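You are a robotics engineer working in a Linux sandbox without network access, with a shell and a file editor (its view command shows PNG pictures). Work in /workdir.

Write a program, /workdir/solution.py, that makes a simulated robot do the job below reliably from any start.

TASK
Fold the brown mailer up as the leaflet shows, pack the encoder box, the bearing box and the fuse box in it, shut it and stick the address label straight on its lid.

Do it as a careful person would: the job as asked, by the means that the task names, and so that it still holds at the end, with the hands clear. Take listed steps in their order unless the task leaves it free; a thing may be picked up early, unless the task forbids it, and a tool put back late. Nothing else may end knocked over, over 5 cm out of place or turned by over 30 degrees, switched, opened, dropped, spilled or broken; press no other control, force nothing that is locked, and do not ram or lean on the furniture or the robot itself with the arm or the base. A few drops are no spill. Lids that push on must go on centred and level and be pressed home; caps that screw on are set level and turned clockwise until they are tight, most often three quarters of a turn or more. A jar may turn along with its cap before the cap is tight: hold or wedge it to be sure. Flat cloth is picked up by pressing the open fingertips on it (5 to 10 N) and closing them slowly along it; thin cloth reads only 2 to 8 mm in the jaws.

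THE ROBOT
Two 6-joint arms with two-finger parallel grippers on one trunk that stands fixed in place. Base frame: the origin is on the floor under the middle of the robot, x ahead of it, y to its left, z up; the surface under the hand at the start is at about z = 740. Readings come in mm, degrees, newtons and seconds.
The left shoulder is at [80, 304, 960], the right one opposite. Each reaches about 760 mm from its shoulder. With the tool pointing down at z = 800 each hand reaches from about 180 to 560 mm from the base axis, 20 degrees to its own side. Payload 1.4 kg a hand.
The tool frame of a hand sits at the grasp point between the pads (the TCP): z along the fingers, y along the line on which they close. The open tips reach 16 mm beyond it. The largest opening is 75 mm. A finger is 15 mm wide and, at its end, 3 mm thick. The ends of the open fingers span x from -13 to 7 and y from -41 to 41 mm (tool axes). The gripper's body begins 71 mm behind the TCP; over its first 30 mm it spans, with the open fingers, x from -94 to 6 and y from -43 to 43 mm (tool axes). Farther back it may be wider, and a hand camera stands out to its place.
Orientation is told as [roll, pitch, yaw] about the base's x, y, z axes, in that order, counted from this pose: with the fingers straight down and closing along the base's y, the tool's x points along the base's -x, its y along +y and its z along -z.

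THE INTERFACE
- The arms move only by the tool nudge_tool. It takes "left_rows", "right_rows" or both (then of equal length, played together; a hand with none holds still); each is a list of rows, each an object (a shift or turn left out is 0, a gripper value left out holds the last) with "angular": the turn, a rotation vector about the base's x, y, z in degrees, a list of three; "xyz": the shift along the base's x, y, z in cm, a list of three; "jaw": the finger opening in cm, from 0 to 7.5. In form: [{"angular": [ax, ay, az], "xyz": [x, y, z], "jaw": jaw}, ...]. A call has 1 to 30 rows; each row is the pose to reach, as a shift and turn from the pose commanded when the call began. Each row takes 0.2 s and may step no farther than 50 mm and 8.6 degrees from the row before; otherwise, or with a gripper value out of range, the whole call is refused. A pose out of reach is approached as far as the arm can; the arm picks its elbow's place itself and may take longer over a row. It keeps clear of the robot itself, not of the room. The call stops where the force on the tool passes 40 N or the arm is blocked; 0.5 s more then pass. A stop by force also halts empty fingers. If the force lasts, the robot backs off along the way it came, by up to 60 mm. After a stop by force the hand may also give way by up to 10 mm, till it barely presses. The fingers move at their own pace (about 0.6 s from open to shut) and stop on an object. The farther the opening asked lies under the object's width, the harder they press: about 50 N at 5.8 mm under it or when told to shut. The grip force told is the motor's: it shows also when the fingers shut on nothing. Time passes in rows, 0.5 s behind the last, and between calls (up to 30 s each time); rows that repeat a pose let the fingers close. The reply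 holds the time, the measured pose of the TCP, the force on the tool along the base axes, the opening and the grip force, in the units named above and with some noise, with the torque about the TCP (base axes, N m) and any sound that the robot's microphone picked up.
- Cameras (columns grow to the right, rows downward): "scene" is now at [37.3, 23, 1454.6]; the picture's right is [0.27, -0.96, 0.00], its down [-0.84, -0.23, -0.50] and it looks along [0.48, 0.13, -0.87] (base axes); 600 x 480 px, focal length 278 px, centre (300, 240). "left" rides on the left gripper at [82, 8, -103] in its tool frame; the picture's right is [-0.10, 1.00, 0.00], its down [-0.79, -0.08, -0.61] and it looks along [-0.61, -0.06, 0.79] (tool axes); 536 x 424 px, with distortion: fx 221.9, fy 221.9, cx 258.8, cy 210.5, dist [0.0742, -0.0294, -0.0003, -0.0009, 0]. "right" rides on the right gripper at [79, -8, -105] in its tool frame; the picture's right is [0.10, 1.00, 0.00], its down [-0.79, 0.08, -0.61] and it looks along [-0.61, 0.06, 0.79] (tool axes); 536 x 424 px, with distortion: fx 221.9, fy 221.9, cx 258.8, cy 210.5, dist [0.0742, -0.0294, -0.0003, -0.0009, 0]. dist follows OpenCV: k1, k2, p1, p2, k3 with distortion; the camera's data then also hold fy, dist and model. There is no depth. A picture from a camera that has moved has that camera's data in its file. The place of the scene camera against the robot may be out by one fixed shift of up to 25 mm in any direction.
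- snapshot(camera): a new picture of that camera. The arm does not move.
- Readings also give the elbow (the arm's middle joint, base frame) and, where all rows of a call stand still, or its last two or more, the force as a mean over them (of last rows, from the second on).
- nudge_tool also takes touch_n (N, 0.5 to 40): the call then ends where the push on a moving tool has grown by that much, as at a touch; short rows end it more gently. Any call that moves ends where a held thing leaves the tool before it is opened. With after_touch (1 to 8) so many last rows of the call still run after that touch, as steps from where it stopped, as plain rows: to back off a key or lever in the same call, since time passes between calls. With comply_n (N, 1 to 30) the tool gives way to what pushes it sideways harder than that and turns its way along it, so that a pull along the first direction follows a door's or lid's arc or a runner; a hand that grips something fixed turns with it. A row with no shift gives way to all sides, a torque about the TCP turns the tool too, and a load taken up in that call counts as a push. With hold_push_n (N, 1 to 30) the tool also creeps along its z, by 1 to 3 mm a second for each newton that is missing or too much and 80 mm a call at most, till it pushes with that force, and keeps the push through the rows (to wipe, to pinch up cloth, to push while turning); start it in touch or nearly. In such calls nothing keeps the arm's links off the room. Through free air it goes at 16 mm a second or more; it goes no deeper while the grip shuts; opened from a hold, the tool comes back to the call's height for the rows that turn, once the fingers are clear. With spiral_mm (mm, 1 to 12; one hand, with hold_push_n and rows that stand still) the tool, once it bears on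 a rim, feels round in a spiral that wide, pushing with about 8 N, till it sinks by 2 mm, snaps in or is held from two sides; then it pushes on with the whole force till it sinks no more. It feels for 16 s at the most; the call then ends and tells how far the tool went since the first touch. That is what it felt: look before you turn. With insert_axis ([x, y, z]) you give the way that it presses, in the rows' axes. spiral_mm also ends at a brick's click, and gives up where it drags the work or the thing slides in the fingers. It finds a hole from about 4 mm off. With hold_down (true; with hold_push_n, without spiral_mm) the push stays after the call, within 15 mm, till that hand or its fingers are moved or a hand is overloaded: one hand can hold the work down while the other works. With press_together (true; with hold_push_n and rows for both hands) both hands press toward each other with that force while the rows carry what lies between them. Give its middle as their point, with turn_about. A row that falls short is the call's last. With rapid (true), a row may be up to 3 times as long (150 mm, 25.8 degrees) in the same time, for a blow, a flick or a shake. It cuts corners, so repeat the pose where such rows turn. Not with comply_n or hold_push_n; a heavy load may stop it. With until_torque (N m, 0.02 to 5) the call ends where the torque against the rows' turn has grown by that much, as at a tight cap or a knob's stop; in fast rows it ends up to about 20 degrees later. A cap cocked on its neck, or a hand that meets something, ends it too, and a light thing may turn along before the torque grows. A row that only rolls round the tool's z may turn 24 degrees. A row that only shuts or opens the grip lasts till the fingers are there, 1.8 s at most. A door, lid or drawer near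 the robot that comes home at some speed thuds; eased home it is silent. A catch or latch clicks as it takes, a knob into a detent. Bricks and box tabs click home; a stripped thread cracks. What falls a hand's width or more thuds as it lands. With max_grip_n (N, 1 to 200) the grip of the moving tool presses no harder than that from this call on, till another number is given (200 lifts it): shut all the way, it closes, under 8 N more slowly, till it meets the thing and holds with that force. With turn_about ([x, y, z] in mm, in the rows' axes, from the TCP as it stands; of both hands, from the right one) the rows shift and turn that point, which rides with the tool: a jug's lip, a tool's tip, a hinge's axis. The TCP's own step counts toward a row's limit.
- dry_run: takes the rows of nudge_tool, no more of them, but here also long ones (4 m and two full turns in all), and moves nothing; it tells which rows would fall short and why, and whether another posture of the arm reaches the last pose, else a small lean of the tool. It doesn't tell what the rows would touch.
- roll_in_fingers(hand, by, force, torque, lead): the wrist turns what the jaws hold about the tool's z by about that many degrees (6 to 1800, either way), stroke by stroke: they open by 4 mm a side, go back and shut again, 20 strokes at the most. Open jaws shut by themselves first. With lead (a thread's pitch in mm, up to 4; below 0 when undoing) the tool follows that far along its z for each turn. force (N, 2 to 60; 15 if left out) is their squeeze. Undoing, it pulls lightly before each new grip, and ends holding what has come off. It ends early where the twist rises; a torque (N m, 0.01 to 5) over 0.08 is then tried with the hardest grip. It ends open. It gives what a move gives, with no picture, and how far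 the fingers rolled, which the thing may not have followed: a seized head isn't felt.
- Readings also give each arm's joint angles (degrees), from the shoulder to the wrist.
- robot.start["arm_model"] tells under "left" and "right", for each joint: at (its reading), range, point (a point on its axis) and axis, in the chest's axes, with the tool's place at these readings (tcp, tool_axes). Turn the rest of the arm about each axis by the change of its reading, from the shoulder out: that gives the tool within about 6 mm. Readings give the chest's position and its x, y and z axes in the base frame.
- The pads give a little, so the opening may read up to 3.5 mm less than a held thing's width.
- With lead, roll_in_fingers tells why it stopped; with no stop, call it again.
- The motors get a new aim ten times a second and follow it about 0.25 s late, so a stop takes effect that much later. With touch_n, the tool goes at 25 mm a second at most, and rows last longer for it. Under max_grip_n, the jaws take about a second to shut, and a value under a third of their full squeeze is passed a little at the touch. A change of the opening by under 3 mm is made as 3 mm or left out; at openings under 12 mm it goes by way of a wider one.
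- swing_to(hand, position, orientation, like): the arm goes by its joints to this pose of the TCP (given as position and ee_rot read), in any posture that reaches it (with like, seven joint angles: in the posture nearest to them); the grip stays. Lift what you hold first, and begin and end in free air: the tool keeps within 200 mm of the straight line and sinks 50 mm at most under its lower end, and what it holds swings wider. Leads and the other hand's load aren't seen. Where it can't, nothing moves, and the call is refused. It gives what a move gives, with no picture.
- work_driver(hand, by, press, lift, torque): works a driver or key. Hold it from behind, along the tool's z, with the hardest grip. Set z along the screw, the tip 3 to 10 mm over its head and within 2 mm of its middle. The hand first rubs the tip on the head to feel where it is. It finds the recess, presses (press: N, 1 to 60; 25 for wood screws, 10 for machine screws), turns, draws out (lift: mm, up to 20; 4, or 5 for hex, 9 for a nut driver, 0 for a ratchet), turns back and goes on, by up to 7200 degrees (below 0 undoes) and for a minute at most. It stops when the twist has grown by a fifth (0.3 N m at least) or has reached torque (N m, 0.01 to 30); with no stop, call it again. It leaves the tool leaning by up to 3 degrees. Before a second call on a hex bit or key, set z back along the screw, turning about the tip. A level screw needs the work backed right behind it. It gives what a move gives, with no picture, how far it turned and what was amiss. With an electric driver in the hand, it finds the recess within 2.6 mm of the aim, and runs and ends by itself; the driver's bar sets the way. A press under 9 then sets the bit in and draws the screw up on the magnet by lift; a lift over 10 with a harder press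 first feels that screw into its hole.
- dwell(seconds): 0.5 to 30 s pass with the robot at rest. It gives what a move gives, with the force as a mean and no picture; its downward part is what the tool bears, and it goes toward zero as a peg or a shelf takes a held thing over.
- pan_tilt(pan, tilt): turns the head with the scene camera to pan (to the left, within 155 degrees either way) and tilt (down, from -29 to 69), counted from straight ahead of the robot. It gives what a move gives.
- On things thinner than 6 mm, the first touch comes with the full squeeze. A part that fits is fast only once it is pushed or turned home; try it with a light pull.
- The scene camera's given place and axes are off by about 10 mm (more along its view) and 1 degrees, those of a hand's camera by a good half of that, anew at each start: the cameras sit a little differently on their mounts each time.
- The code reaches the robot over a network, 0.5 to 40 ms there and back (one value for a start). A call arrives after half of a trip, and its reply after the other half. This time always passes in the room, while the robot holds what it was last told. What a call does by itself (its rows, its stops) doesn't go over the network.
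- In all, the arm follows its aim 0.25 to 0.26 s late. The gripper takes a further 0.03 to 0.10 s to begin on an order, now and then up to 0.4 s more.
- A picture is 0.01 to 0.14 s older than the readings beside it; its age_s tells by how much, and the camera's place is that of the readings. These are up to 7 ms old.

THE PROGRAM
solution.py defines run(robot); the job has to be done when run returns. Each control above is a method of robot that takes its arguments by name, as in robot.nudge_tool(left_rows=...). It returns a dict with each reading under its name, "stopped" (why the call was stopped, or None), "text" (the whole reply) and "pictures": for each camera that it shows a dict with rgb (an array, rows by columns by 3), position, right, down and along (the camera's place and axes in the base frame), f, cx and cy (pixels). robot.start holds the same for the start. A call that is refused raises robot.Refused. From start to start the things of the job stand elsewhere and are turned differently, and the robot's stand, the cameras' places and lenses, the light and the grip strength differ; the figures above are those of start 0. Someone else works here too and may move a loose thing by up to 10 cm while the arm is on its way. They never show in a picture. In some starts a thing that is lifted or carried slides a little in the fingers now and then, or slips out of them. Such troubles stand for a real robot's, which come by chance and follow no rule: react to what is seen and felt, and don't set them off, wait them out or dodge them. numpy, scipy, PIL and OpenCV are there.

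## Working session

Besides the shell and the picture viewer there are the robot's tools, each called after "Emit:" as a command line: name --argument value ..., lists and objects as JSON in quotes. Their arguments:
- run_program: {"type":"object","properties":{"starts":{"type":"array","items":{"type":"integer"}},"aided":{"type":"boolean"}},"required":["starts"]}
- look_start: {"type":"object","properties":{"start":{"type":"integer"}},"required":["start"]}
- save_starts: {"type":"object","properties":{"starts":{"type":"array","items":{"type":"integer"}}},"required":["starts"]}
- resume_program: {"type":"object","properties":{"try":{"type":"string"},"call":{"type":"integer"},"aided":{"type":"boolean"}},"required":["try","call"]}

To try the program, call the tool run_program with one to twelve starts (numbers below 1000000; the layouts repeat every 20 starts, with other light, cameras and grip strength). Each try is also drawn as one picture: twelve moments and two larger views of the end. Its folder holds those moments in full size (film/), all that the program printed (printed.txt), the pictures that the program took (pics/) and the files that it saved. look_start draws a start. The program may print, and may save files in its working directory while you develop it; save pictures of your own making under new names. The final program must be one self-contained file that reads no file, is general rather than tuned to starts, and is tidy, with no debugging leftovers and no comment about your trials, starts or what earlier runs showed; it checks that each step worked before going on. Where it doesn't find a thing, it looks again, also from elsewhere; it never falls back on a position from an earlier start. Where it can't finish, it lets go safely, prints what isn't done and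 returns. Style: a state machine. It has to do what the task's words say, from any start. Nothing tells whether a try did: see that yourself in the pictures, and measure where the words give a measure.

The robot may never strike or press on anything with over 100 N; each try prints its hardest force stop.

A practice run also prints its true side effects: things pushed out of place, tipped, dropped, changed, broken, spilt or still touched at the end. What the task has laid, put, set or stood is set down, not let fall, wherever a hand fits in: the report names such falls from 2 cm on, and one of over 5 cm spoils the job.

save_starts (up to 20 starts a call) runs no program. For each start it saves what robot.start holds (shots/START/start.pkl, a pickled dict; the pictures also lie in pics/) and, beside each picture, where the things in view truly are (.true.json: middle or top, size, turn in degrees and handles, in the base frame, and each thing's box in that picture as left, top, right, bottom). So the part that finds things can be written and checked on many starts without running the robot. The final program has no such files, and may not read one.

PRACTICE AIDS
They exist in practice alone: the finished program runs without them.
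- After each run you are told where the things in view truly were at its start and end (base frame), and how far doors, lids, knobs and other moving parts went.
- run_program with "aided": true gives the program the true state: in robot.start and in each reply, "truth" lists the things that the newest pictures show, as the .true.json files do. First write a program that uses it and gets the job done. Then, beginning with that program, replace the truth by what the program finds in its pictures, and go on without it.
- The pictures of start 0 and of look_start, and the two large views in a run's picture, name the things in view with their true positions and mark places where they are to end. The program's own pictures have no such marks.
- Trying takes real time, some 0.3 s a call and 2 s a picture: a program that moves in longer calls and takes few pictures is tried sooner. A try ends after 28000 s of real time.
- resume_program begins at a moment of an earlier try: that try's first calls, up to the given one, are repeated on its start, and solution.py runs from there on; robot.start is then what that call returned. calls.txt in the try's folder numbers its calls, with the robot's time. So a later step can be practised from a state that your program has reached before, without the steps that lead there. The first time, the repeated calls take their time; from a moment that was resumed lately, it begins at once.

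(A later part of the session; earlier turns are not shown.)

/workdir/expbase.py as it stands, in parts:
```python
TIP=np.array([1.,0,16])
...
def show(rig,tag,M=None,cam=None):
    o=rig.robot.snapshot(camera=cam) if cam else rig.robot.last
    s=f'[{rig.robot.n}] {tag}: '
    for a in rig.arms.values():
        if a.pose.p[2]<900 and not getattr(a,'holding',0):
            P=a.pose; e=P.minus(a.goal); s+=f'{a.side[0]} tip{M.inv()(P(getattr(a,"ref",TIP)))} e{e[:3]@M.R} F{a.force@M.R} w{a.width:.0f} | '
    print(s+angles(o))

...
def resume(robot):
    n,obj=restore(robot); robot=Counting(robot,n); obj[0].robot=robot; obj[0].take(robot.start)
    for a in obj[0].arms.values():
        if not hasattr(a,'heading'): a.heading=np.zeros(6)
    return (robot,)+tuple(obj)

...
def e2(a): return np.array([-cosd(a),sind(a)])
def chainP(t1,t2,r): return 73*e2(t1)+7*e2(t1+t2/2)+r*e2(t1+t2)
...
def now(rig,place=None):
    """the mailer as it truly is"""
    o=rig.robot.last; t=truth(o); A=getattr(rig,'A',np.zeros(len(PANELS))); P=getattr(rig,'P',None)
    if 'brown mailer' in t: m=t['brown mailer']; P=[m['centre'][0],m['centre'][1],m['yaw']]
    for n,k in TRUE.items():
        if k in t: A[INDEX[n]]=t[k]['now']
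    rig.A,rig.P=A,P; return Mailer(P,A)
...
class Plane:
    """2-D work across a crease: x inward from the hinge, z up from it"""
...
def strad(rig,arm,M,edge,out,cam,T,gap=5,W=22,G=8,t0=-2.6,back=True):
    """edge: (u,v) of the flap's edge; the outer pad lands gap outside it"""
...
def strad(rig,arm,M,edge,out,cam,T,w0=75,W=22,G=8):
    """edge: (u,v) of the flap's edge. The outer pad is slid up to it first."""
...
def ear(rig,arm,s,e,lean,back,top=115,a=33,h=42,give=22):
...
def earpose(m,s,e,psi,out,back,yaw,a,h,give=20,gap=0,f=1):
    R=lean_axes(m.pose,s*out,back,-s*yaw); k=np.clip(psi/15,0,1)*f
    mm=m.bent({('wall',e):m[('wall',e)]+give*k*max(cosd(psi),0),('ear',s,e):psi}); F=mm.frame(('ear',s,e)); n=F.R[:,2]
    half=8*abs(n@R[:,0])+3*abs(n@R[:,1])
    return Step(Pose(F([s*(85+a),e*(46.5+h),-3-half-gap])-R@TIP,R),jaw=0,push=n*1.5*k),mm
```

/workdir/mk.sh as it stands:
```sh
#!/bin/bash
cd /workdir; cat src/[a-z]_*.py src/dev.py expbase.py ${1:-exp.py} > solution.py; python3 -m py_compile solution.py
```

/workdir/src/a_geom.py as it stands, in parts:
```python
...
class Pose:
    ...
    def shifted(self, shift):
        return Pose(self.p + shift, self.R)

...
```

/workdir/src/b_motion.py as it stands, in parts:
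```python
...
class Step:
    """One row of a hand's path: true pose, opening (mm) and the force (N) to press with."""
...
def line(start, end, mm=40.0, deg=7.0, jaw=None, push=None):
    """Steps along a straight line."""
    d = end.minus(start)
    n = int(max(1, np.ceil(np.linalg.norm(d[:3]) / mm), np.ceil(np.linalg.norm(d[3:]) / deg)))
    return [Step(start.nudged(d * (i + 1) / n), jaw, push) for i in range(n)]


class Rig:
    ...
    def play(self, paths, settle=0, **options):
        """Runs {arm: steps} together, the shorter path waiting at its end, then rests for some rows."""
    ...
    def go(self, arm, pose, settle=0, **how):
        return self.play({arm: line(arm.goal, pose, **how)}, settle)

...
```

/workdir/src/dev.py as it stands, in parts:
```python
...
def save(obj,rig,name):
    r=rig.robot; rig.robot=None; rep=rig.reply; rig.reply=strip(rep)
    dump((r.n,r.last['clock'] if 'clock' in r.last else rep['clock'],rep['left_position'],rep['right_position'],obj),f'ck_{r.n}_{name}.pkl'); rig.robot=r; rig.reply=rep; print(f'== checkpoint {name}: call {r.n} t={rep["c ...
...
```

```bash
cd /workdir; sed -n 228,292p expbase.py; cat src/d_mailer.py; cat exp.py
```

```text
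    if getattr(arm,'holding',0): rig.play({arm:[Step(arm.pose)]+line(arm.pose,arm.pose.shifted(Z*high))})
    print('hold margin',round(arm.margin(H),1)); arm.holding=0; arm.ref=TIP
    rig.play({arm:line(arm.goal,H.shifted(Z*high),jaw=jaw)+line(H.shifted(Z*high),H.shifted(Z*20))+line(H.shifted(Z*20),H.shifted(-Z*4),mm=8)+[Step(H.shifted(-Z*3),push=-Z*N)]},settle=1)
    show(rig,'hold',M); arm.holding=1
def curl2(s,keys,d,w=45,F=1.5):
    rig,arm,P,W,M=s.rig,s.arm,s.P,s.W,s.M; n=lambda a:e2(a+90)
    inw=s.grab(151.3,w,F=4,high=25)
    def st(t1,t2,deep,t,F):
        a=t1+t2; k=np.interp(a,[60,95],[0,1])
        c=73*e2(t1)+(78.3-inw-deep*k)*e2(a)-1.5*n(a)+d*(1-k)*np.array([sind(t),-cosd(t)])
        return Step(P(np.maximum(c,[-999,-1.2]),t,w),push=W(-e2(a)*F+n(a)*min(a/25,1)*.7))
    keys=np.array([(0,4,0,4,4)]+keys,float)
    for k0,k1 in zip(keys,keys[1:]):
        rig.play({arm:[st(*(k0+(k1-k0)*x)) for x in np.arange(1,5)/4]},settle=1); show(rig,f'curl{k1}',M)
def vclose(s,t1,t2,r=48,end=12):
    rig,arm,P,W,M=s.rig,s.arm,s.P,s.W,s.M
    def st(a,t,d,w,gap=0):
        c=73*e2(a)-1.5*e2(a+90); f=np.array([sind(t),-cosd(t)]); y=np.array([cosd(t),sind(t)])
        return Step(P(c+f*d-y*gap,t,w),jaw=w)
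    t=45; w=54
    # the inner tip swings in on an arc about the top hinge
    def arc(b):
        d=r*sind(b-90-t); gap=w-r*cosd(b-90-t); return (t1,t,d,w,gap)
    b0=t1+t2-25
    S=st(*arc(b0)).pose
    rig.play({arm:line(arm.goal,S.shifted(Z*60+M.R@s.out*15),jaw=w)+line(S.shifted(Z*60+M.R@s.out*15),S,mm=20)},settle=1); show(rig,'ready',M)
    keys=np.array([arc(b0),arc((b0+148)/2),arc(148),(t1+10,45,20,w,0),(65,27,25,56,0),(90,2,32,56,0),(90,1,45,36,0),(90,0,52,end,0)],float)
    for k0,k1 in zip(keys,keys[1:]):
        rig.play({arm:[st(*(k0+(k1-k0)*x)) for x in np.arange(1,6)/5]},settle=1); show(rig,f'close{k1}',M)
    return st
def unhold(rig,arm,high=70):
    rig.play({arm:[Step(arm.pose)]+line(arm.pose,arm.pose.shifted(Z*high))}); arm.holding=0
def spin(rig,arm,m,to,N=10,yaw0=0,at=(0,0)):
    G=Pose([*at,0],turn(Z*yaw0))*Pose(-tool_axes(-Z,-Y)@TIP,tool_axes(-Z,-Y)); H=m.pose*G; arm.ref=TIP
    rig.play({arm:line(arm.goal,H.shifted(Z*60),jaw=75)+line(H.shifted(Z*60),H.shifted(Z*15))+line(H.shifted(Z*15),H.shifted(-Z*2),mm=6)+[Step(H.shifted(-Z*2),push=-Z*N)]},settle=1); show(rig,'on',m.pose)
    T=flat_pose(to[0],to[1],743,to[2]); d=T.minus(m.pose)
    n=int(max(abs(d[5])/5,np.linalg.norm(d[:3])/12))+1
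    print('margins',[round(arm.margin(m.pose.nudged(d*k)*G)) for k in (0,.5,1)])
    steps=[Step((m.pose.nudged(d*(k+1)/n)*G).shifted(-Z*2),push=-Z*N+d[:3]/max(np.linalg.norm(d[:3]),30)*N*.4) for k in range(n)]
    for i in range(0,n,7): rig.play({arm:steps[i:i+7]},settle=1); show(rig,'spin',T); print('   hand yaw',round((arm.pose*G.inv()).yaw,1))
    unhold(rig,arm); show(rig,'off',T)
def pivot_wall(rig,arm,M,s,e,f0,top,t0,t1,a=30,h=45,grip=8,deep=4):
    """e: -1 front, +1 back; tilt>0: hand's top toward the robot"""
    def P(phi,du=0):
        t=np.interp(phi,[f0,top],[t0,t1])
        c=np.array([s*(85+du),e*(46.5+h*cosd(phi)-a*sind(phi)),-1.5+h*sind(phi)+a*cosd(phi)]); arm.ref=np.array([1.,0,16-deep])
        return hand(M,c,[0,sind(t),-cosd(t)],-Y,arm.ref)
    S=P(f0); A=P(f0,10); A=A.shifted(-A.R[:,2]*45)
    print('margins',[round(arm.margin(P(x))) for x in (f0,top/2,top)])
    rig.play({arm:line(arm.goal,A,jaw=50)+line(A,P(f0,6),mm=15)+[Step(S)]},settle=1); show(rig,'over ear',M)
    rig.play({arm:[Step(S,jaw=0)]},settle=5,max_grip_n=grip); show(rig,'pinched',M); print(arm.squeeze)
    r=np.hypot(a,h); b=np.degrees(np.arctan2(a,h))
    W=lambda f:M.R@np.array([0,-e*sind(f+b),cosd(f+b)])*min(f/15,1)*140/r
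    follow(rig,{arm:[Step(P(f),push=W(f)) for f in np.linspace(f0+4,top,20)]},rows=4,tag='wall',M=M,most=5)
    rig.play({arm:[Step(arm.pose)]*2+[Step(arm.pose,jaw=30)]*2+line(arm.pose,arm.pose.shifted(-arm.pose.R[:,2]*60),mm=20)},settle=1,max_grip_n=200); show(rig,'free',M)
DEEP=cv2.distanceTransform((PANEL_MAP>=0).astype('u1'),cv2.DIST_L2,5)/2
def depth(p): i=np.clip((np.asarray(p)[...,:2]+300)*2,0,1199).astype(int); return DEEP[i[...,1],i[...,0]]
def upright(arm,p,lean=10,back=8):
    R=turn(X*lean*arm.link.sign)@turn(-Y*back)@FINGERS_DOWN; return Pose(p-R@TIP,R)
def drag(rig,m,to,N=7):
    T=flat_pose(to[0],to[1],743,to[2]); d=T.minus(m.pose); n=int(max(abs(d[5])/5,np.linalg.norm(d[:3])/14))+1
    way=[m.pose.nudged(d*k/n) for k in range(n+1)]
    g=np.array([(u,v,0) for u in range(-230,231,10) for v in range(-110,271,10)],float); g=g[depth(g)>16]
    mid=way[n//2]; c=mid([0,25,0]); pts={}
    for a in (rig.left,rig.right):


# ---------------------------------------------------------------- the mailer
# Its frame lies in the middle of its floor's upper face: x along its length, y toward the lid.
# Panels are drawn where they lie in the flat blank; -1 names its left side and +1 its right.

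TABLE, CARD = 740.0, 3.0
HALF_DEPTH, HALF_LENGTH, WALL = 46.5, 88.2, 73.0
EAR_HINGE, WING_HINGE, INNER_HINGE, INNER_END = 85.0, 77.0, 168.1, 239.5
LID_HINGE, TUCK_HINGE = 119.4, 209.1
EAR = [(85, 49.7), (123, 49.7), (126.7, 53.5), (126.7, 102), (101.5, 116.5), (85, 117.7)]
WING = [(77, 122), (90, 124), (105, 130), (120, 140), (133, 153), (140.7, 161), (140.7, 180.5), (77, 202.5)]


class Panel:
    def __init__(self, name, parent, hinge, out, outline):
        self.name, self.parent = name, parent
        self.hinge = np.array([*hinge, -CARD / 2])
        self.out = np.array(out, float)
        self.outline = np.array(outline, float)
        if cv2.contourArea(self.outline.astype(np.float32), True) < 0:
            self.outline = self.outline[::-1]


def across(half):
    """An outline that is the same left and right."""
    return half + [(-x, y) for x, y in half[::-1]]


def side_panels(s):
    strip = lambda half: [(s * x, y) for x, y in half] + [(s * x, -y) for x, y in half[::-1]]
    return [
        Panel(("outer", s), "floor", (s * HALF_LENGTH, 0), s * X, strip([(88.2, 48), (161.5, 48)])),
        Panel(("top", s), ("outer", s), (s * 161.2, 0), s * X, strip([(161.2, 44), (168.1, 43.7)])),
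        Panel(("inner", s), ("top", s), (s * INNER_HINGE, 0), s * X,
              strip([(168.1, 43.6), (239.4, 41.1), (239.4, 9), (243, 7)])),
        Panel(("ear", s, -1), ("wall", -1), (s * EAR_HINGE, 0), s * X, [(s * x, -y) for x, y in EAR]),
        Panel(("ear", s, 1), ("wall", 1), (s * EAR_HINGE, 0), s * X, [(s * x, y) for x, y in EAR]),
        Panel(("wing", s), "lid", (s * WING_HINGE, 0), s * X, [(s * x, y) for x, y in WING])]


PANELS = [
    Panel("floor", None, (0, 0), X, across([(88.2, -46.5), (88.2, 46.5)])),
    Panel(("wall", -1), "floor", (0, -HALF_DEPTH), -Y, across([(85, -46.5), (85, -119), (11, -119), (8, -111), (1, -108)])),
    Panel(("wall", 1), "floor", (0, HALF_DEPTH), Y, across([(85, 46.5), (85, 119.4)])),
    Panel("lid", ("wall", 1), (0, LID_HINGE), Y, across([(77.4, 119.4), (77.4, 209.6)])),
    Panel("tuck", "lid", (0, TUCK_HINGE), Y, across([(72, 209.1), (71, 257), (69, 264), (64, 271), (57, 275)])),
] + side_panels(-1) + side_panels(1)
INDEX = {panel.name: i for i, panel in enumerate(PANELS)}


def rim_samples(spacing=4.0, phase=0.5):
    """Points on the panels' borders, the outward direction at each and the panel it belongs to."""
    points, outward, owner = [], [], []
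    for i, panel in enumerate(PANELS):
        for a, b in zip(panel.outline, np.roll(panel.outline, -1, 0)):
            n = int(np.linalg.norm(b - a) / spacing) + (phase == 0)
            for k in range(n):
                points.append([*(a + (b - a) * (k + phase) / n), -CARD / 2])
                outward.append(unit([b[1] - a[1], a[0] - b[0], 0]))
                owner.append(i)
    return np.array(points), np.array(outward), np.array(owner)


def panel_map():
    """For each half millimetre of the flat blank, the panel there, or -1."""
    chart = np.full((1200, 1200), -1, np.int16)
    for i, panel in enumerate(PANELS):
        cv2.fillPoly(chart, [np.round((panel.outline + 300) * 32).astype(np.int32)], i, shift=4)
    return chart


RIM, RIM_OUT, RIM_PANEL = rim_samples()
CORNERS, _, CORNER_PANEL = rim_samples(45.0, 0.0)
PANEL_MAP = panel_map()


class Mailer:
    """Where the mailer lies and how far each of its creases is bent."""

    def __init__(self, place, angles=None):
        self.place = np.array(place, float)
        self.angles = np.zeros(len(PANELS)) if angles is None else np.array(angles, float)
        self.pose = flat_pose(place[0], place[1], TABLE + CARD, place[2])
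        self.frames = [self.pose]
        for panel, angle in zip(PANELS[1:], self.angles[1:]):
            R = turn(np.array([panel.out[1], -panel.out[0], 0]) * angle)
            self.frames.append(self.frames[INDEX[panel.parent]] * Pose(panel.hinge - R @ panel.hinge, R))
        self.origins = np.array([frame.p for frame in self.frames])
        self.axes = np.array([frame.R for frame in self.frames])

    def __getitem__(self, name):
        return self.angles[INDEX[name]]

    def frame(self, name):
        return self.frames[INDEX[name]]

    def bent(self, changes):
        angles = self.angles.copy()
        for name, angle in changes.items():
            angles[INDEX[name]] = angle
        return Mailer(self.place, angles)

    def locate(self, points, owners):
        return self.origins[owners] + np.einsum("nij,nj->ni", self.axes[owners], points)

    def changed(self, change):
        return Mailer(self.place + change[:3], self.angles + change[3:])

    def silhouette(self, view):
        """The pixels that it covers, at half size."""
        mask = np.zeros_like(view.light[::2, ::2], np.uint8)
        pixels = np.round(np.clip(view.project(self.locate(CORNERS, CORNER_PANEL)), -4000, 4000) * 8).astype(np.int32)
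        for i in range(len(PANELS)):
            cv2.fillPoly(mask, [pixels[CORNER_PANEL == i]], 1, shift=4)
        return mask > 0

    def covers(self, eye, rays, faces=(0, -CARD)):
        """Which rays from the eye meet the card."""
        start = np.einsum("pij,pi->pj", self.axes, eye - self.origins)[:, None]
        way = rays @ self.axes
        hit = np.zeros(len(rays), bool)
        for z in faces:
            reach = (z - start[..., 2]) / (way[..., 2] + 1e-9)
            cell = np.clip((start[..., :2] + way[..., :2] * reach[..., None] + 300) * 2 + 0.5, 0, 1199).astype(int)
            hit |= ((PANEL_MAP[cell[..., 1], cell[..., 0]] == np.arange(len(PANELS))[:, None]) & (reach > 0)).any(0)
        return hit


class Contour:
    """The points at which a view should see the card against something else."""

    def __init__(self, view, mailer):
        axes = mailer.axes[RIM_PANEL]
        eye = np.einsum("nij,ni->nj", axes, view.pose.p - mailer.origins[RIM_PANEL]) - RIM
        face = -np.sign(eye[:, 2] * (eye * RIM_OUT).sum(1))
        points = RIM + Z * face[:, None] * CARD / 2
        world = mailer.locate(points, RIM_PANEL)
        pixels = view.project(world)
        tangent = view.project(mailer.locate(points + np.cross(Z, RIM_OUT), RIM_PANEL)) - pixels
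        normal = unit(np.c_[-tangent[:, 1], tangent[:, 0]] + 1e-9)
        inward = view.project(mailer.locate(points - 0.2 * RIM_OUT - Z * face[:, None] * 0.2, RIM_PANEL)) - pixels
        normal *= -np.sign((normal * inward).sum(1, keepdims=True))
        keep = np.nonzero(view.sees(world, pixels) & (np.linalg.norm(tangent, axis=1) > 0.12))[0]
        for gap in (2.0, 5.0):
            if len(keep):
                keep = keep[~mailer.covers(view.pose.p, view.rays(pixels[keep] + gap * normal[keep]))]
        self.index, self.points, self.owners = keep, points[keep], RIM_PANEL[keep]
        self.pixels, self.normal = pixels[keep], normal[keep]
        self.weight = np.minimum(np.linalg.norm(tangent[keep], axis=1), 1) ** 0.5

    def select(self, chosen):
        for name, values in list(vars(self).items()):
            setattr(self, name, values[chosen])
        return self

    def match(self, view, reach):
        """Moves each pixel to the nearby border of the card's colour, and drops those that find none."""
        offsets = np.arange(-reach - 2, reach + 2.01, 0.5)
        strips = self.pixels[:, None] + self.normal[:, None] * offsets[:, None]
        brown, tint, shade, free = (sample(image, strips, 0) for image in (view.brown, view.tint, view.shade, view.open))
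        step = brown[:, :-6] - brown[:, 6:]
        strength = np.clip(tint[:, :-8], 0, 1) - np.clip(tint[:, 8:], 0, 1)
        strength[(np.minimum(free[:, 8:], free[:, :-8]) < 1) | (shade[:, 8:] < 0.3)] = 0
        best = (strength * (1 - 0.3 * (offsets[4:-4] / (reach + 1)) ** 2)).argmax(1)
        step = np.where(np.abs(np.arange(step.shape[1]) - 1 - best[:, None]) <= 4, step, 0)
        weight = np.maximum(step - 0.7 * step.max(1, keepdims=True), 0) + 1e-9
        self.pixels = self.pixels + self.normal * ((weight * offsets[3:-3]).sum(1) / weight.sum(1))[:, None]
        return self.select(strength[np.arange(len(best)), best] > 0.4)

    def misses(self, view, mailer):
        return ((view.project(mailer.locate(self.points, self.owners)) - self.pixels) * self.normal).sum(1)
def main(robot):
    robot,rig,*M=resume(robot); L,R=rig.left,rig.right
    rig.go(R,PARK(R))
    carry(rig,L,(385,95,-85))
    rig.go(L,L.goal.shifted(Y*200))
    M=now(rig).pose
    holdm(rig,R,M,70,-33,25)
    save((rig,M),rig,'turned')
    ear(rig,L,-1,-1,35,22)
    ear(rig,L,-1,1,47,10)
    show(rig,'off',now(rig).pose,'scene')
    save((rig,M),rig,'ears')
```

```bash
cd /workdir; cat src/c_camera.py src/e_fit.py; cat vt.py; ls runs | tail -5; ls runs/069_start4 runs/069_start4/film
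```

```text
# ------------------------------------------------------------------- cameras

CARD_WARMTH = 0.28      # by how much log(red / blue) of the card exceeds the table's


def colour_cast(warmth, light):
    """The table's warmth in a picture that shows both the table and the card."""
    counts = np.histogram(warmth[light > np.percentile(light, 55)], np.arange(-0.3, 0.9, 0.01))[0]
    counts = np.convolve(counts, [1, 2, 3, 2, 1], "same").astype(float)
    shift = round(CARD_WARMTH * 100)
    return (counts[:-shift] * counts[shift:]).argmax() * 0.01 - 0.295


class View:
    """A picture with its lens and the pose of its camera."""

    def __init__(self, picture, cast=None):
        self.rgb = np.asarray(picture["rgb"])
        u, _, v = np.linalg.svd(np.column_stack([picture["right"], picture["down"], picture["along"]]))
        self.pose = Pose(picture["position"], u @ v)
        self.f = np.array([picture["f"], picture.get("fy", picture["f"])], float)
        self.c = np.array([picture["cx"], picture["cy"]], float)
        self.dist = np.array(picture.get("dist", np.zeros(5)), float)
        self.soft = cv2.GaussianBlur(self.rgb.astype(np.float32), (0, 0), 0.8) + 1
        self.light = self.soft.mean(-1)
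        self.warmth = np.log(self.soft[..., 0] / self.soft[..., 2])
        self.cast = float(colour_cast(self.warmth, self.light) if cast is None else cast)
        self.tint = (self.warmth - self.cast) / CARD_WARMTH         # 0 on the table, 1 on the card
        self.brown = self.soft[..., 0] - self.soft[..., 2] * float(np.exp(self.cast))
        self.shade = self.light / np.percentile(self.light, 85)
        self.open = np.ones_like(self.light)
        self.doubt = np.array([1.2] * 3 + [0.2] * 3)                # of the camera's pose: mm and degrees

    def hide(self, cloud, margin):
        """Marks the part of the picture that a convex thing covers."""
        ahead = (cloud - self.pose.p) @ self.pose.R[:, 2] > 5
        if ahead.sum() >= 3:
            hull = cv2.convexHull(np.clip(self.project(cloud[ahead]), -3000, 3000).astype(np.int32))
            cv2.fillConvexPoly(self.open, hull, 0)
            cv2.polylines(self.open, [hull], True, 0, 2 * margin)

    def card(self):
        """At half size: 1 where the picture shows card, -1 where it shows something else, 0 where it cannot tell."""
        vote = np.clip(3 * self.tint - 1.5, -1, 1) * np.clip(self.shade * 6 - 0.8, 0, 1) * self.open
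        vote[self.tint > 3.2] = 0
        return vote[::2, ::2]

    def at(self, pose):
        other = copy.copy(self)
        other.pose = pose
        return other

    def project(self, points):
        local = (np.asarray(points, float) - self.pose.p) @ self.pose.R
        depth = np.maximum(local[..., 2], 1.0)
        x, y = local[..., 0] / depth, local[..., 1] / depth
        r2 = np.minimum(x * x + y * y, 2.6)
        k1, k2, p1, p2, k3 = self.dist
        gain = 1 + r2 * (k1 + r2 * (k2 + r2 * k3))
        return np.stack([x * gain + 2 * p1 * x * y + p2 * (r2 + 2 * x * x),
                         y * gain + p1 * (r2 + 2 * y * y) + 2 * p2 * x * y], -1) * self.f + self.c

    def rays(self, pixels):
        pixels = np.asarray(pixels, float)
        lens = np.array([[self.f[0], 0, self.c[0]], [0, self.f[1], self.c[1]], [0, 0, 1]])
        flat = cv2.undistortPointsIter(pixels.reshape(-1, 1, 2), lens, self.dist, None, None, (3, 30, 1e-6))
        flat = flat.reshape(pixels.shape)
        return np.concatenate([flat, np.ones_like(flat[..., :1])], -1) @ self.pose.R.T

    def on_level(self, pixels, z):
        rays = self.rays(pixels)
        return self.pose.p + rays * (z - self.pose.p[2]) / rays[..., 2:]

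    def inside(self, pixels, border=3):
        height, width = self.light.shape
        return ((pixels >= border) & (pixels < [width - border, height - border])).all(-1)

    def sees(self, points, pixels):
        local = (points - self.pose.p) @ self.pose.R
        return self.inside(pixels) & (local[..., 2] > 0.55 * np.linalg.norm(local, axis=-1))


def sample(image, pixels, outside=np.nan):
    pixels = np.asarray(pixels, np.float32)
    grid = pixels if pixels.ndim == 3 else pixels[None]
    values = cv2.remap(image, grid[..., 0], grid[..., 1], cv2.INTER_LINEAR, borderValue=(outside,) * 4)
    return values if pixels.ndim == 3 else values[0]



# ------------------------------------------------- fitting it to the pictures

PIXEL_NOISE = 2.0       # of one border point, allowing for the errors that its neighbours share


def doubts(shift=0.0, yaw=0.0, angles=()):
    """The spread of the mailer's place and of the named creases' angles."""
    doubt = np.r_[shift, shift, yaw, np.zeros(len(PANELS))]
    for name in angles:
        doubt[3 + INDEX[name]] = angles[name]
    return doubt


def slopes(function, x, step=0.05):
    value = function(x)
    return value, np.column_stack([(function(x + step * way) - value) / step for way in np.eye(len(x))])


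def robust_step(misses, J, x, spread, scale):
    """The change of x that best removes the misses, outliers aside, and the information it rests on."""
    change = np.zeros(len(x))
    for _ in range(6):
        weight = 1 / (1 + ((misses + J @ change) / scale) ** 2)
        information = J.T @ (J * weight[:, None])
        change = -np.linalg.solve(information + np.diag(spread ** -2.0), J.T @ (misses * weight) + x / spread ** 2)
    return change, information


class Fit:
    """Lays the mailer onto some views, each unknown held near its guess by its spread."""

    def __init__(self, views, guess, doubt):
        self.given, self.guess, self.free = views, guess, np.nonzero(doubt)[0]
        self.spread = np.concatenate([doubt[self.free]] + [view.doubt for view in views])
        self.x = np.zeros(len(self.spread))
        self.search()
        for reach in (9, 6, 4, 3):
            self.refine(reach)
        self.mailer, self.views = self.state(self.x)

    def state(self, x):
        change = np.zeros(3 + len(PANELS))
        change[self.free] = x[:len(self.free)]
        nudges = x[len(self.free):].reshape(-1, 6)
        return self.guess.changed(change), [v.at(v.pose.nudged(six)) for v, six in zip(self.given, nudges)]

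    def search(self):
        """Tries the doubtful unknowns one by one for the silhouette that holds the most card."""
        votes = [view.card() for view in self.given]

        def score(x):
            mailer, views = self.state(x)
            held = sum(vote[mailer.silhouette(view)].sum() for vote, view in zip(votes, views))
            return held - 5 * ((x / self.spread) ** 2).sum()

        best = score(self.x)
        for share in (0.8, 0.4, 0.2, 0.1):
            for i in np.nonzero(self.spread * share > 0.7)[0]:
                tries = [self.x + np.eye(len(self.x))[i] * self.spread[i] * share * k for k in (-3, -2, -1, 1, 2, 3)]
                scores = [score(x) for x in tries]
                if max(scores) > best:
                    best, self.x = max(scores), tries[int(np.argmax(scores))]

    def refine(self, reach):
        mailer, views = self.state(self.x)
        expected = [Contour(view, mailer) for view in views]
        self.expected = sum(len(c.index) for c in expected)
        self.contours = [c.match(view, reach) for c, view in zip(expected, views)]

        def misses(x):
            mailer, views = self.state(x)
            return np.concatenate([c.misses(v, mailer) * c.weight for c, v in zip(self.contours, views)]) / PIXEL_NOISE

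        value, J = slopes(misses, self.x)
        change, self.information = robust_step(value, J, self.x, self.spread, reach / 4 / PIXEL_NOISE)
        self.x = self.x + change
        self.agreeing = int((np.abs(value + J @ change) * PIXEL_NOISE < 1).sum())

    def spread_left(self):
        """How uncertain the mailer's place and angles still are."""
        variance = np.diag(np.linalg.inv(self.information + np.diag(self.spread ** -2.0)))
        left = np.zeros(3 + len(PANELS))
        left[self.free] = np.sqrt(variance[:len(self.free)])
        return left


# --------------------------------------------------------------- calibration

FINGER_CORNERS = np.array([[5.1, -39.6, 16], [5.1, 39.6, 16]])      # the open fingers' points as their camera sees them


def find_fingertip(view, near):
    """The pixel of a dark finger's point near an expected pixel, or NaN."""
    x0, y0 = np.round(near).astype(int) - [30, 35]
    patch = cv2.resize(view.light[y0:y0 + 75, x0:x0 + 60], None, fx=4, fy=4, interpolation=cv2.INTER_CUBIC)
    dark, bright = np.percentile(patch[-40:], 15), np.percentile(patch[:60], 50)
    labels = cv2.connectedComponents((patch < (dark + bright) / 2).astype(np.uint8))[1]
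    roots = labels[-1][labels[-1] > 0]
    if bright > 1.8 * dark and len(roots):
        ys, xs = np.nonzero(labels == np.bincount(roots).argmax())
        top = ys.min()
        if top >= 4 and np.ptp(xs[ys < top + 30]) <= 70:
            return (np.array([xs[ys < top + 8].mean(), top - 0.5]) + 0.5) / 4 - 0.5 + [x0, y0]
    return np.full(2, np.nan)


class Sighting:
    """Where a hand's camera was against the flat blank, and how well the picture tells it."""

    def __init__(self, arm, view, blank):
        self.arm, self.joints, self.view = arm, view.joints, view
        fit = Fit([view], blank, doubts())
        self.camera, self.agreeing = blank.pose.inv() * fit.views[0].pose, fit.agreeing
        spread = np.linalg.inv(fit.information + 1e-4 * np.eye(6)) + np.diag([0.3] * 3 + [0.06] * 3) ** 2
        self.weight = np.linalg.cholesky(np.linalg.inv(spread)).T
        expected = view.at(arm.mount.nudged(arm.errors[12:])).project(FINGER_CORNERS)
        self.tips = np.array([find_fingertip(view, pixel) for pixel in expected])

    def misses(self, errors, blank):
        tips = self.view.at(self.arm.mount.nudged(errors[12:])).project(FINGER_CORNERS) - self.tips
        pose = self.arm.camera(self.joints, errors).minus(blank.pose * self.camera)
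        return np.r_[self.weight @ pose, np.nan_to_num(tips).ravel() / 1.5]


def calibrate(arms, sightings, blank):
    """Sets the arms' errors to agree with the sightings; returns the blank's place and the typical miss."""
    spread = np.r_[30, 30, 10, np.tile(ERROR_SPREAD, len(arms))]
    errors = lambda x: dict(zip(arms, x[3:].reshape(len(arms), -1) + USUAL_ERRORS))

    def misses(x):
        placed, each = Mailer(blank.place + x[:3]), errors(x)
        return np.concatenate([s.misses(each[s.arm], placed) for s in sightings])

    x = np.zeros(len(spread))
    for scale in (50, 10, 3, 2):
        value, J = slopes(misses, x)
        x = x + robust_step(value, J, x, spread, scale)[0]
    for arm in arms:
        arm.errors = errors(x)[arm]
    return Mailer(blank.place + x[:3]), float(np.median(np.abs(misses(x).reshape(-1, 10)[:, :6])))
from solution import *
import json,time,sys
def lv(f):
    f=f.replace('.png','').replace('.json',''); d=json.load(open(f+'.json')); d['rgb']=cv2.imread(f+'.png')[...,::-1].copy(); return View(d)
def last(k=-1): return sorted(glob.glob('/workdir/runs/*'))[k]
def sheet(ims,cols,out='v/a.png',scale=1):
    h=max(i.shape[0] for i in ims); w=max(i.shape[1] for i in ims)
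    ims=[np.pad(i,((0,h-i.shape[0]),(0,w-i.shape[1]),(0,0))) for i in ims]
    while len(ims)%cols: ims.append(ims[0]*0)
    S=np.vstack([np.hstack(ims[i:i+cols]) for i in range(0,len(ims),cols)])
    cv2.imwrite(out,cv2.resize(S,None,fx=scale,fy=scale,interpolation=cv2.INTER_AREA if scale<1 else cv2.INTER_CUBIC)[...,::-1])
def gam(i,g=.7): return (255*(i/255.)**g).astype('u1')
def pic(f,crop=(130,90,470,360)):
    im=gam(cv2.imread(f)[...,::-1])
    if 'scene' in f: im=cv2.resize(im[crop[1]:crop[3],crop[0]:crop[2]],(536,424),interpolation=cv2.INTER_CUBIC)
    else: im=im[::-1,::-1]
    im=np.ascontiguousarray(im); cv2.putText(im,os.path.basename(f)[:-4],(4,416),0,.55,(255,255,0),2); return im
if __name__=='__main__':
    # vt.py run from to [cols] [scale]
    a=sys.argv; d=last() if a[1]=='.' else glob.glob(f'/workdir/runs/{a[1]}*')[0]
    fs=[f for f in sorted(glob.glob(d+'/pics/*.png'),key=lambda f:int(os.path.basename(f).split('_')[0])) if int(a[2])<=int(os.path.basename(f).split('_')[0])<=int(a[3])]
    print(len(fs)); sheet([pic(f) for f in fs],int(a[4]) if len(a)>4 else 3,scale=float(a[5]) if len(a)>5 else .8)
def tru(s):
    o={}
    for c in('left','right','scene'):
        d=json.load(open(f'/workdir/shots/{s}/pics/000_{c}.true.json')); o.update({t['name']:t for t in d['things']})
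    return o
065_start4
066_start4
067_start4
068_start4
069_start4
runs/069_start4:
calls.txt
ck_105_turned.pkl
ck_116_ears.pkl
film
film.png
log.pkl
pics
printed.txt
solution.py

runs/069_start4/film:
00_168s.png
01_168s.png
02_168s.png
03_177s.png
04_177s.png
05_190s.png
06_190s.png
07_201s.png
08_201s.png
09_208s.png
10_208s.png
11_208s.png
```

View /workdir/runs/069_start4/film.png

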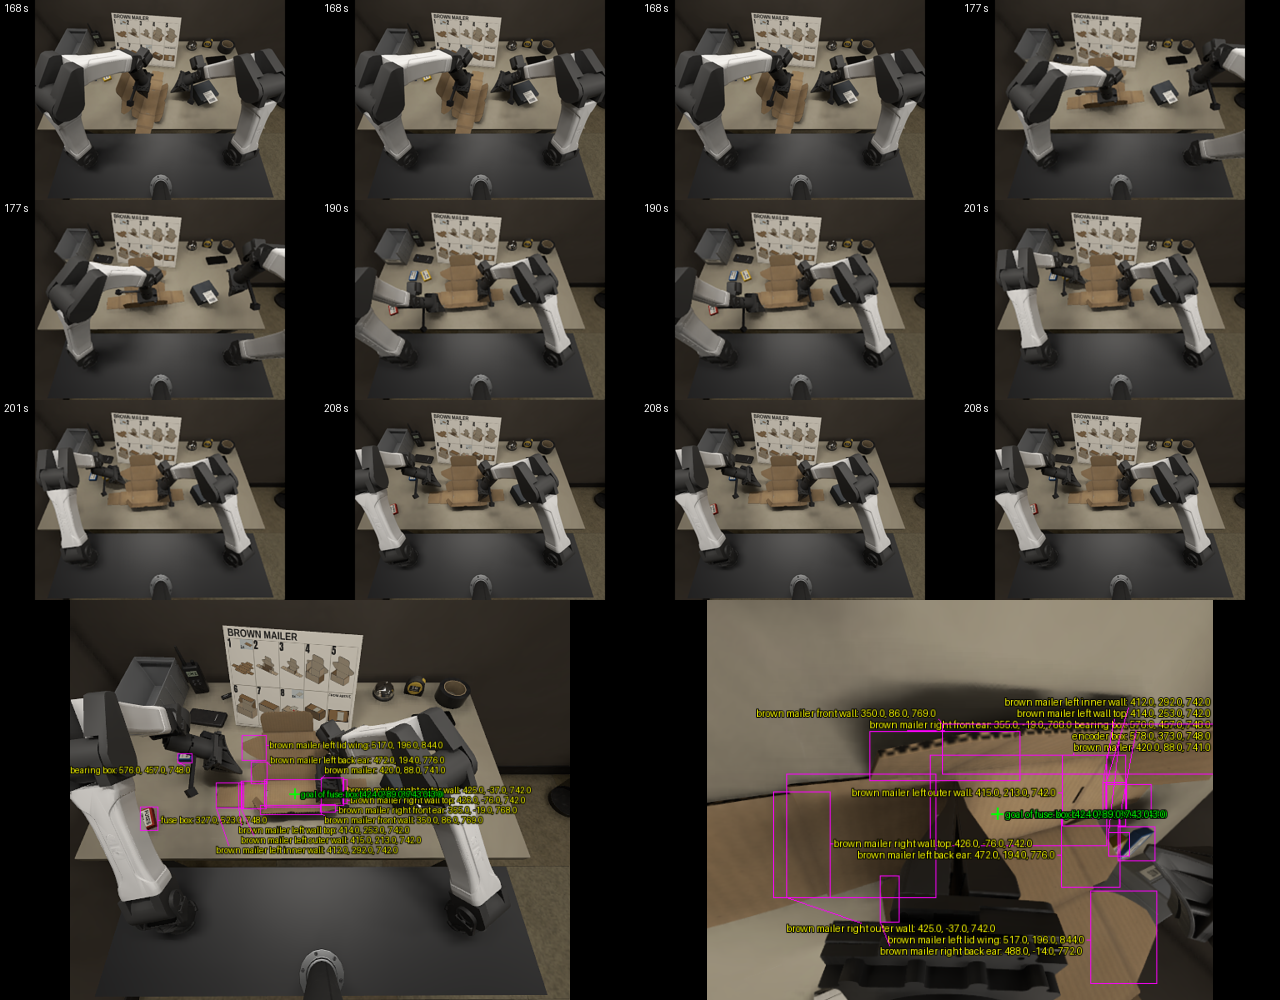

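View /workdir/start0/pics/000_scene.png

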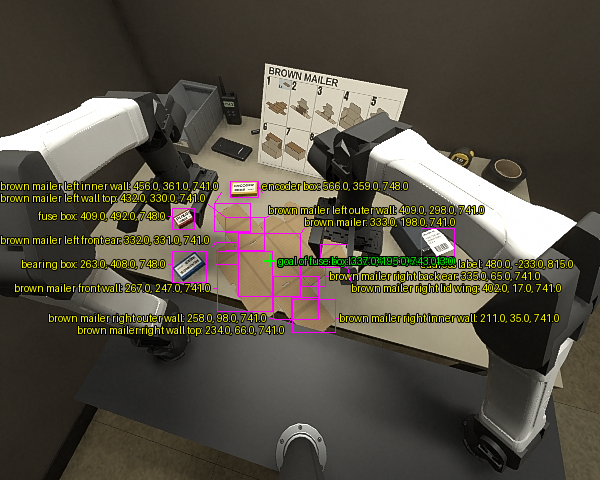

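```bash
cd /workdir; cat >> expbase.py <<'EOF'
def ear2(rig,arm,s,e,keys,a=33,h=42,give=20):
    """keys: (psi,out,back,yaw)"""
    m=now(rig); M=m.pose; arm.ref=TIP; keys=np.array(keys,float)
    st=lambda k,gap=0,f=1:earpose(m,s,e,*k,a,h,give,gap,f)[0]
    S=st(keys[0],7).pose; A=S.shifted(M.R@[s*40,0,12])
    rig.play({arm:line(arm.goal,A.shifted(Z*60),jaw=0)+line(A.shifted(Z*60),A,mm=25)+line(A,S,mm=15)},settle=1); show(rig,'behind',M)
    for k0,k1 in zip(keys,keys[1:]):
        rig.play({arm:[st(k0+(k1-k0)*x) for x in np.arange(1,6)/5]},settle=1); show(rig,f'ear{k1[0]:.0f}',M)
    at=lambda p:np.array([np.interp(p,keys[:,0],c) for c in keys.T])
    B=st(at(55),4,0).pose
    rig.play({arm:[st(at(p),f=0) for p in np.linspace(keys[-1,0],60,4)[1:]]+line(B,B.shifted(M.R@[s*30,0,15]),mm=15)},settle=1); show(rig,'off',M)
def push_chain(s,keys,r=55,rows=4):
    """closed fingers behind the inner wall; keys (t1,t2,tilt,r)"""
    rig,arm,P,W,M=s.rig,s.arm,s.P,s.W,s.M; n=lambda a:e2(a+90)
    st=lambda t1,t2,t,r,f=0:Step(P(np.maximum(chainP(t1,t2,r)-n(t1+t2)*4.5,[-999,2.5]),t,0),jaw=0,push=W(n(t1+t2)*f*1.3))
    keys=np.array(keys,float); S=st(*keys[0]).pose
    rig.play({arm:line(arm.goal,S.shifted(Z*25),jaw=0)+line(S.shifted(Z*25),S,mm=10)},settle=1); show(rig,'behind',M)
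    for k0,k1 in zip(keys,keys[1:]):
        rig.play({arm:[st(*(k0+(k1-k0)*x),f=(k1[:2].sum()>k0[:2].sum())) for x in np.arange(1,rows+1)/rows]},settle=1); show(rig,f'chain{k1}',M)
EOF
cat > exp.py <<'EOF'
def main(robot):
    robot,rig,*M=resume(robot); L,R=rig.left,rig.right
    M=now(rig).pose
    ear(rig,L,-1,-1,35,22)
    ear2(rig,L,-1,1,[(0,45,35,25),(40,45,35,25),(80,40,35,30),(115,30,30,40)])
    save((rig,M),rig,'ears')
    M=now(rig).pose
    rig.go(L,L.goal.shifted(Z*60))
    strad(rig,L,M,(-239.4,-24),-X,-Y,42,w0=74)
    show(rig,'off',now(rig).pose,'scene')
    save((rig,M),rig,'cracked')
EOF
./mk.sh
```

```text
(no output)
```

Emit:
resume_program --try "069_start4" --call 105 --aided true

```text
start 4: the program ran to its end; ended at 225 s after 20 calls; force stops 0; side effects: parcel is still touched; picture: runs/070_start4/film.png
truly, at the start (base frame, mm): brown mailer middle [381.0, 39.0, 741.0], turned -94.0 degrees; encoder box middle [578.0, 373.0, 748.0], turned 28.0 degrees; brown mailer inside top [385.0, 39.0, 743.0], turned -94.0 degrees; bearing box middle [576.0, 457.0, 748.0], turned 180.0 degrees; fuse box middle [517.0, 258.0, 748.0], turned -120.0 degrees; address label middle [377.0, -287.0, 815.0], turned -67.0 degrees; label feeder middle [420.0, -268.0, 777.0], turned -67.0 degrees; brown mailer right inner wall middle [368.0, -165.0, 741.0], turned to -0.0 degrees (shut 90.0, open 0.0); brown mailer right wall top middle [371.0, -126.0, 741.0], turned to -0.0 degrees (shut 90.0, open 0.0); brown mailer right outer wall middle [373.0, -86.0, 741.0], turned to -0.0 degrees (shut 90.0, open 0.0); brown mailer right front ear middle [293.0, -61.0, 741.0], turned to -0.0 degrees (shut 90.0, open 0.0); brown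 mailer right back ear middle [456.0, -71.0, 741.0], turned to 0.0 degrees (shut 90.0, open 0.0); brown mailer left inner wall middle [394.0, 242.0, 741.0], turned to -0.0 degrees (shut 90.0, open 0.0); brown mailer right lid wing middle [537.0, -74.0, 741.0], turned to 0.0 degrees (shut 90.0, open 0.0)
truly, at the end (base frame, mm): brown mailer middle [417.0, 90.0, 741.0], turned -86.0 degrees; encoder box middle [578.0, 373.0, 748.0], turned 28.0 degrees; brown mailer inside top [421.0, 91.0, 743.0], turned -86.0 degrees; bearing box middle [576.0, 457.0, 748.0], turned 180.0 degrees; address label middle [377.0, -287.0, 815.0], turned -67.0 degrees; brown mailer right front ear middle [356.0, -20.0, 768.0], turned to 0.1 degrees (shut 90.0, open 0.0); brown mailer right outer wall middle [426.0, -34.0, 742.0], turned to 0.7 degrees (shut 90.0, open 0.0); brown mailer left inner wall middle [402.0, 292.0, 752.0], turned to 18.2 degrees (shut 90.0, open 0.0); brown mailer front wall middle [347.0, 85.0, 769.0], turned to 49.7 degrees (shut 90.0, open 0.0); brown mailer left wall top middle [404.0, 255.0, 742.0], turned to -0.7 degrees (shut 90.0, open 0.0); brown mailer right wall top middle [429.0, -74.0, 742.0], turned to 0.0 degrees (shut 90.0, open 0.0); brown mailer right back ear middle [496.0, -9.0, 766.0], turned to 0.2 degrees (shut 90.0, open 0.0); brown mailer left outer wall middle [407.0, 215.0, 742.0], turned to 0.0 degrees (shut 90.0, open 0.0); brown mailer left front ear middle [353.0, 183.0, 779.0], turned to 55.0 degrees (shut 90.0, open 0.0); brown mailer right inner wall middle [432.0, -113.0, 743.0], turned to -0.0 degrees (shut 90.0, open 0.0); brown mailer back wall middle [489.0, 96.0, 767.0], turned to 44.2 degrees (shut 90.0, open 0.0)
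truly, parts that move: brown mailer right inner wall turns from 90 (shut) to 0 (open) degrees: -0 at the start, -0 to -0 on the way, -0 at the end; brown mailer right wall top turns from 90 (shut) to 0 (open) degrees: -0 at the start, -0 to -0 on the way, 0 at the end; brown mailer right outer wall turns from 90 (shut) to 0 (open) degrees: -0 at the start, -0 to 0.8 on the way, 0.7 at the end; brown mailer right front ear turns from 90 (shut) to 0 (open) degrees: -0 at the start, -0 to 0.1 on the way, 0.1 at the end; brown mailer right back ear turns from 90 (shut) to 0 (open) degrees: 0 at the start, 0 to 0.2 on the way, 0.2 at the end; brown mailer left inner wall turns from 90 (shut) to 0 (open) degrees: -0 at the start, -0 to 43.7 on the way, 18.2 at the end; brown mailer right lid wing turns from 90 (shut) to 0 (open) degrees: 0 at the start, -1 to 0 on the way, -1 at the end; brown mailer front wall turns from 90 (shut) to 0 (open) degrees: 50.8 at the start, 48.5 to 89 on the way, 49.7 at the end
restored /workdir/runs/069_start4/ck_105_turned.pkl 0.2
[106] behind: l tip[-122.5  -93.4   16.3] e[-4.3 -7.1 -3.9] F[-4.2 -1.   3.9] w0 | M[417, 91, 741] -86 t0 F=48 B=57 Lfe=-1
[107] ear40: l tip[-119.1  -49.9   41.7] e[-2.7 -0.4 -0.9] F[-1.1 -5.  -0.7] w0 | M[417, 91, 741] -86 t0 F=64 B=57 Lfe=38
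[108] ear80: l tip[-96.3 -46.6  50.1] e[-0.3 -1.3 -0.9] F[-2.5  0.5 -3.6] w0 | M[417, 91, 741] -86 t0 F=54 B=57 Lfe=78
[109] ear115: l tip[-78.1 -49.   51. ] e[-0.8 -1.1 -0.6] F[-2.6  1.7 -0.2] w0 | M[417, 91, 741] -86 t0 F=51 B=57 Lfe=111
[110] off: l tip[-144.   -58.5   59.3] e[-0.1 -0.9  0.7] F[ 1.3  0.  -3. ] w0 | M[417, 91, 741] -86 t0 F=50 B=57 Lfe=55
[111] behind: l tip[-122.8   82.9   25.1] e[-4.7  0.8 -0.4] F[-2.5 -0.3  2.9] w0 | M[417, 91, 741] -86 t0 F=50 B=57 Lbe=-2
[112] ear40: l tip[-119.7   44.1   36.8] e[-3.1 -2.2 -5.7] F[-3.9  5.  -3.5] w0 | M[417, 91, 742] -86 t0 F=50 B=74 Lfe=55 Lbe=34 Ro=1
[113] ear80: l tip[-98.9  38.2  47.5] e[-0.7 -2.1 -2.9] F[-2.9  4.1 -3.3] w0 | M[417, 91, 741] -86 t0 F=50 B=65 Lfe=55 Lbe=74 Ro=1
[114] ear115: l tip[-72.9  41.5  50.9] e[ 2.6 -1.1 -0.4] F[-1.3 -1.6 -2.5] w0 | M[417, 91, 741] -86 t0 F=50 B=51 Lfe=55 Lbe=113 Ro=1
[115] off: l tip[-145.7   54.4   59. ] e[-1.3  1.3 -0.4] F[ 0.   2.  -2.8] w0 | M[417, 91, 741] -86 t0 F=50 Lfe=55 Lbe=57 Ro=1
== checkpoint ears: call 115 t=208.0
[118] slid sq1.5 w74.6 tilt-6.9: l tip[-238.4  -21.9   -3.5] e[-2.9  2.2 -0.6] F[-4.   2.3  2.2] w75 | M[417, 91, 741] -86 t0 F=50 B=43 Lfe=55 Lbe=57 Ro=1
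[119] down sq0.0 w74.2 tilt-2.3: l tip[-238.8  -20.7   -3. ] e[-0.5  2.9  0. ] F[-1.2 -0.5  9.4] w74 | M[417, 91, 741] -86 t0 F=50 B=43 Lfe=55 Lbe=57 Ro=1
[120] firm sq6.5 w72.4 tilt-1.1: l tip[-166.6  -21.     0.4] e[-2.3  0.2 -0.7] F[-4.1 -3.9 21. ] w72 | M[417, 91, 742] -86 t0 F=50 B=43 Li=1 Lfe=55 Lbe=57 Ro=1
[121] tilt21 sq9.7 w69.7 tilt18.9: l tip[-166.9  -21.8    1.2] e[-1.4 -0.3  0.3] F[-4.6 -3.8 23.1] w70 | M[417, 90, 741] -86 t0 F=50 B=43 Lt=1 Li=21 Lfe=55 Lbe=57 Ro=1
[122] tilt42 sq6.5 w66.9 tilt41.6: l tip[-167.8  -22.7    1.3] e[-1.7 -1.1  1.1] F[-4.8 -4.3 24.6] w67 | M[417, 90, 742] -86 t0 F=50 B=43 Li=44 Lfe=55 Lbe=78 Ro=1
[124] off sq0.0 w70.8 tilt30.2: l tip[-177.1  -18.4   46.5] e[-2.3  2.   1.9] F[ 2.   4.8 -0.7] w71 | M[417, 90, 741] -86 t0 F=50 B=44 Lt=-1 Li=18 Lfe=55 Lbe=57 Ro=1
[125] off: l tip[-208.6  -18.8   64.2] e[-2.3  2.   1.9] F[ 2.   4.8 -0.7] w71 | M[417, 90, 741] -86 t0 F=50 B=44 Lt=-1 Li=18 Lfe=55 Ro=1
== checkpoint cracked: call 125 t=225.0
```

```bash
cd /workdir; cat > exp.py <<'EOF'
def main(robot):
    robot,rig,*M=resume(robot); L,R=rig.left,rig.right
    M=now(rig).pose
    pl=Plane(rig,L,M,(-88.2,-5),-X,-Y)
    push_chain(pl,[(0,0,42,90),(0,0,42,60),(15,20,42,55),(35,30,42,55),(50,45,42,55),(55,65,42,55),(55,90,35,55),(45,115,25,55),(35,135,15,55),(30,100,15,60),(30,70,15,65)])
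    rig.go(L,L.goal.shifted(Z*40+Y*40))
    show(rig,'off',now(rig).pose,'scene')
    save((rig,M),rig,'curled')
EOF
./mk.sh
```

```text
(no output)
```

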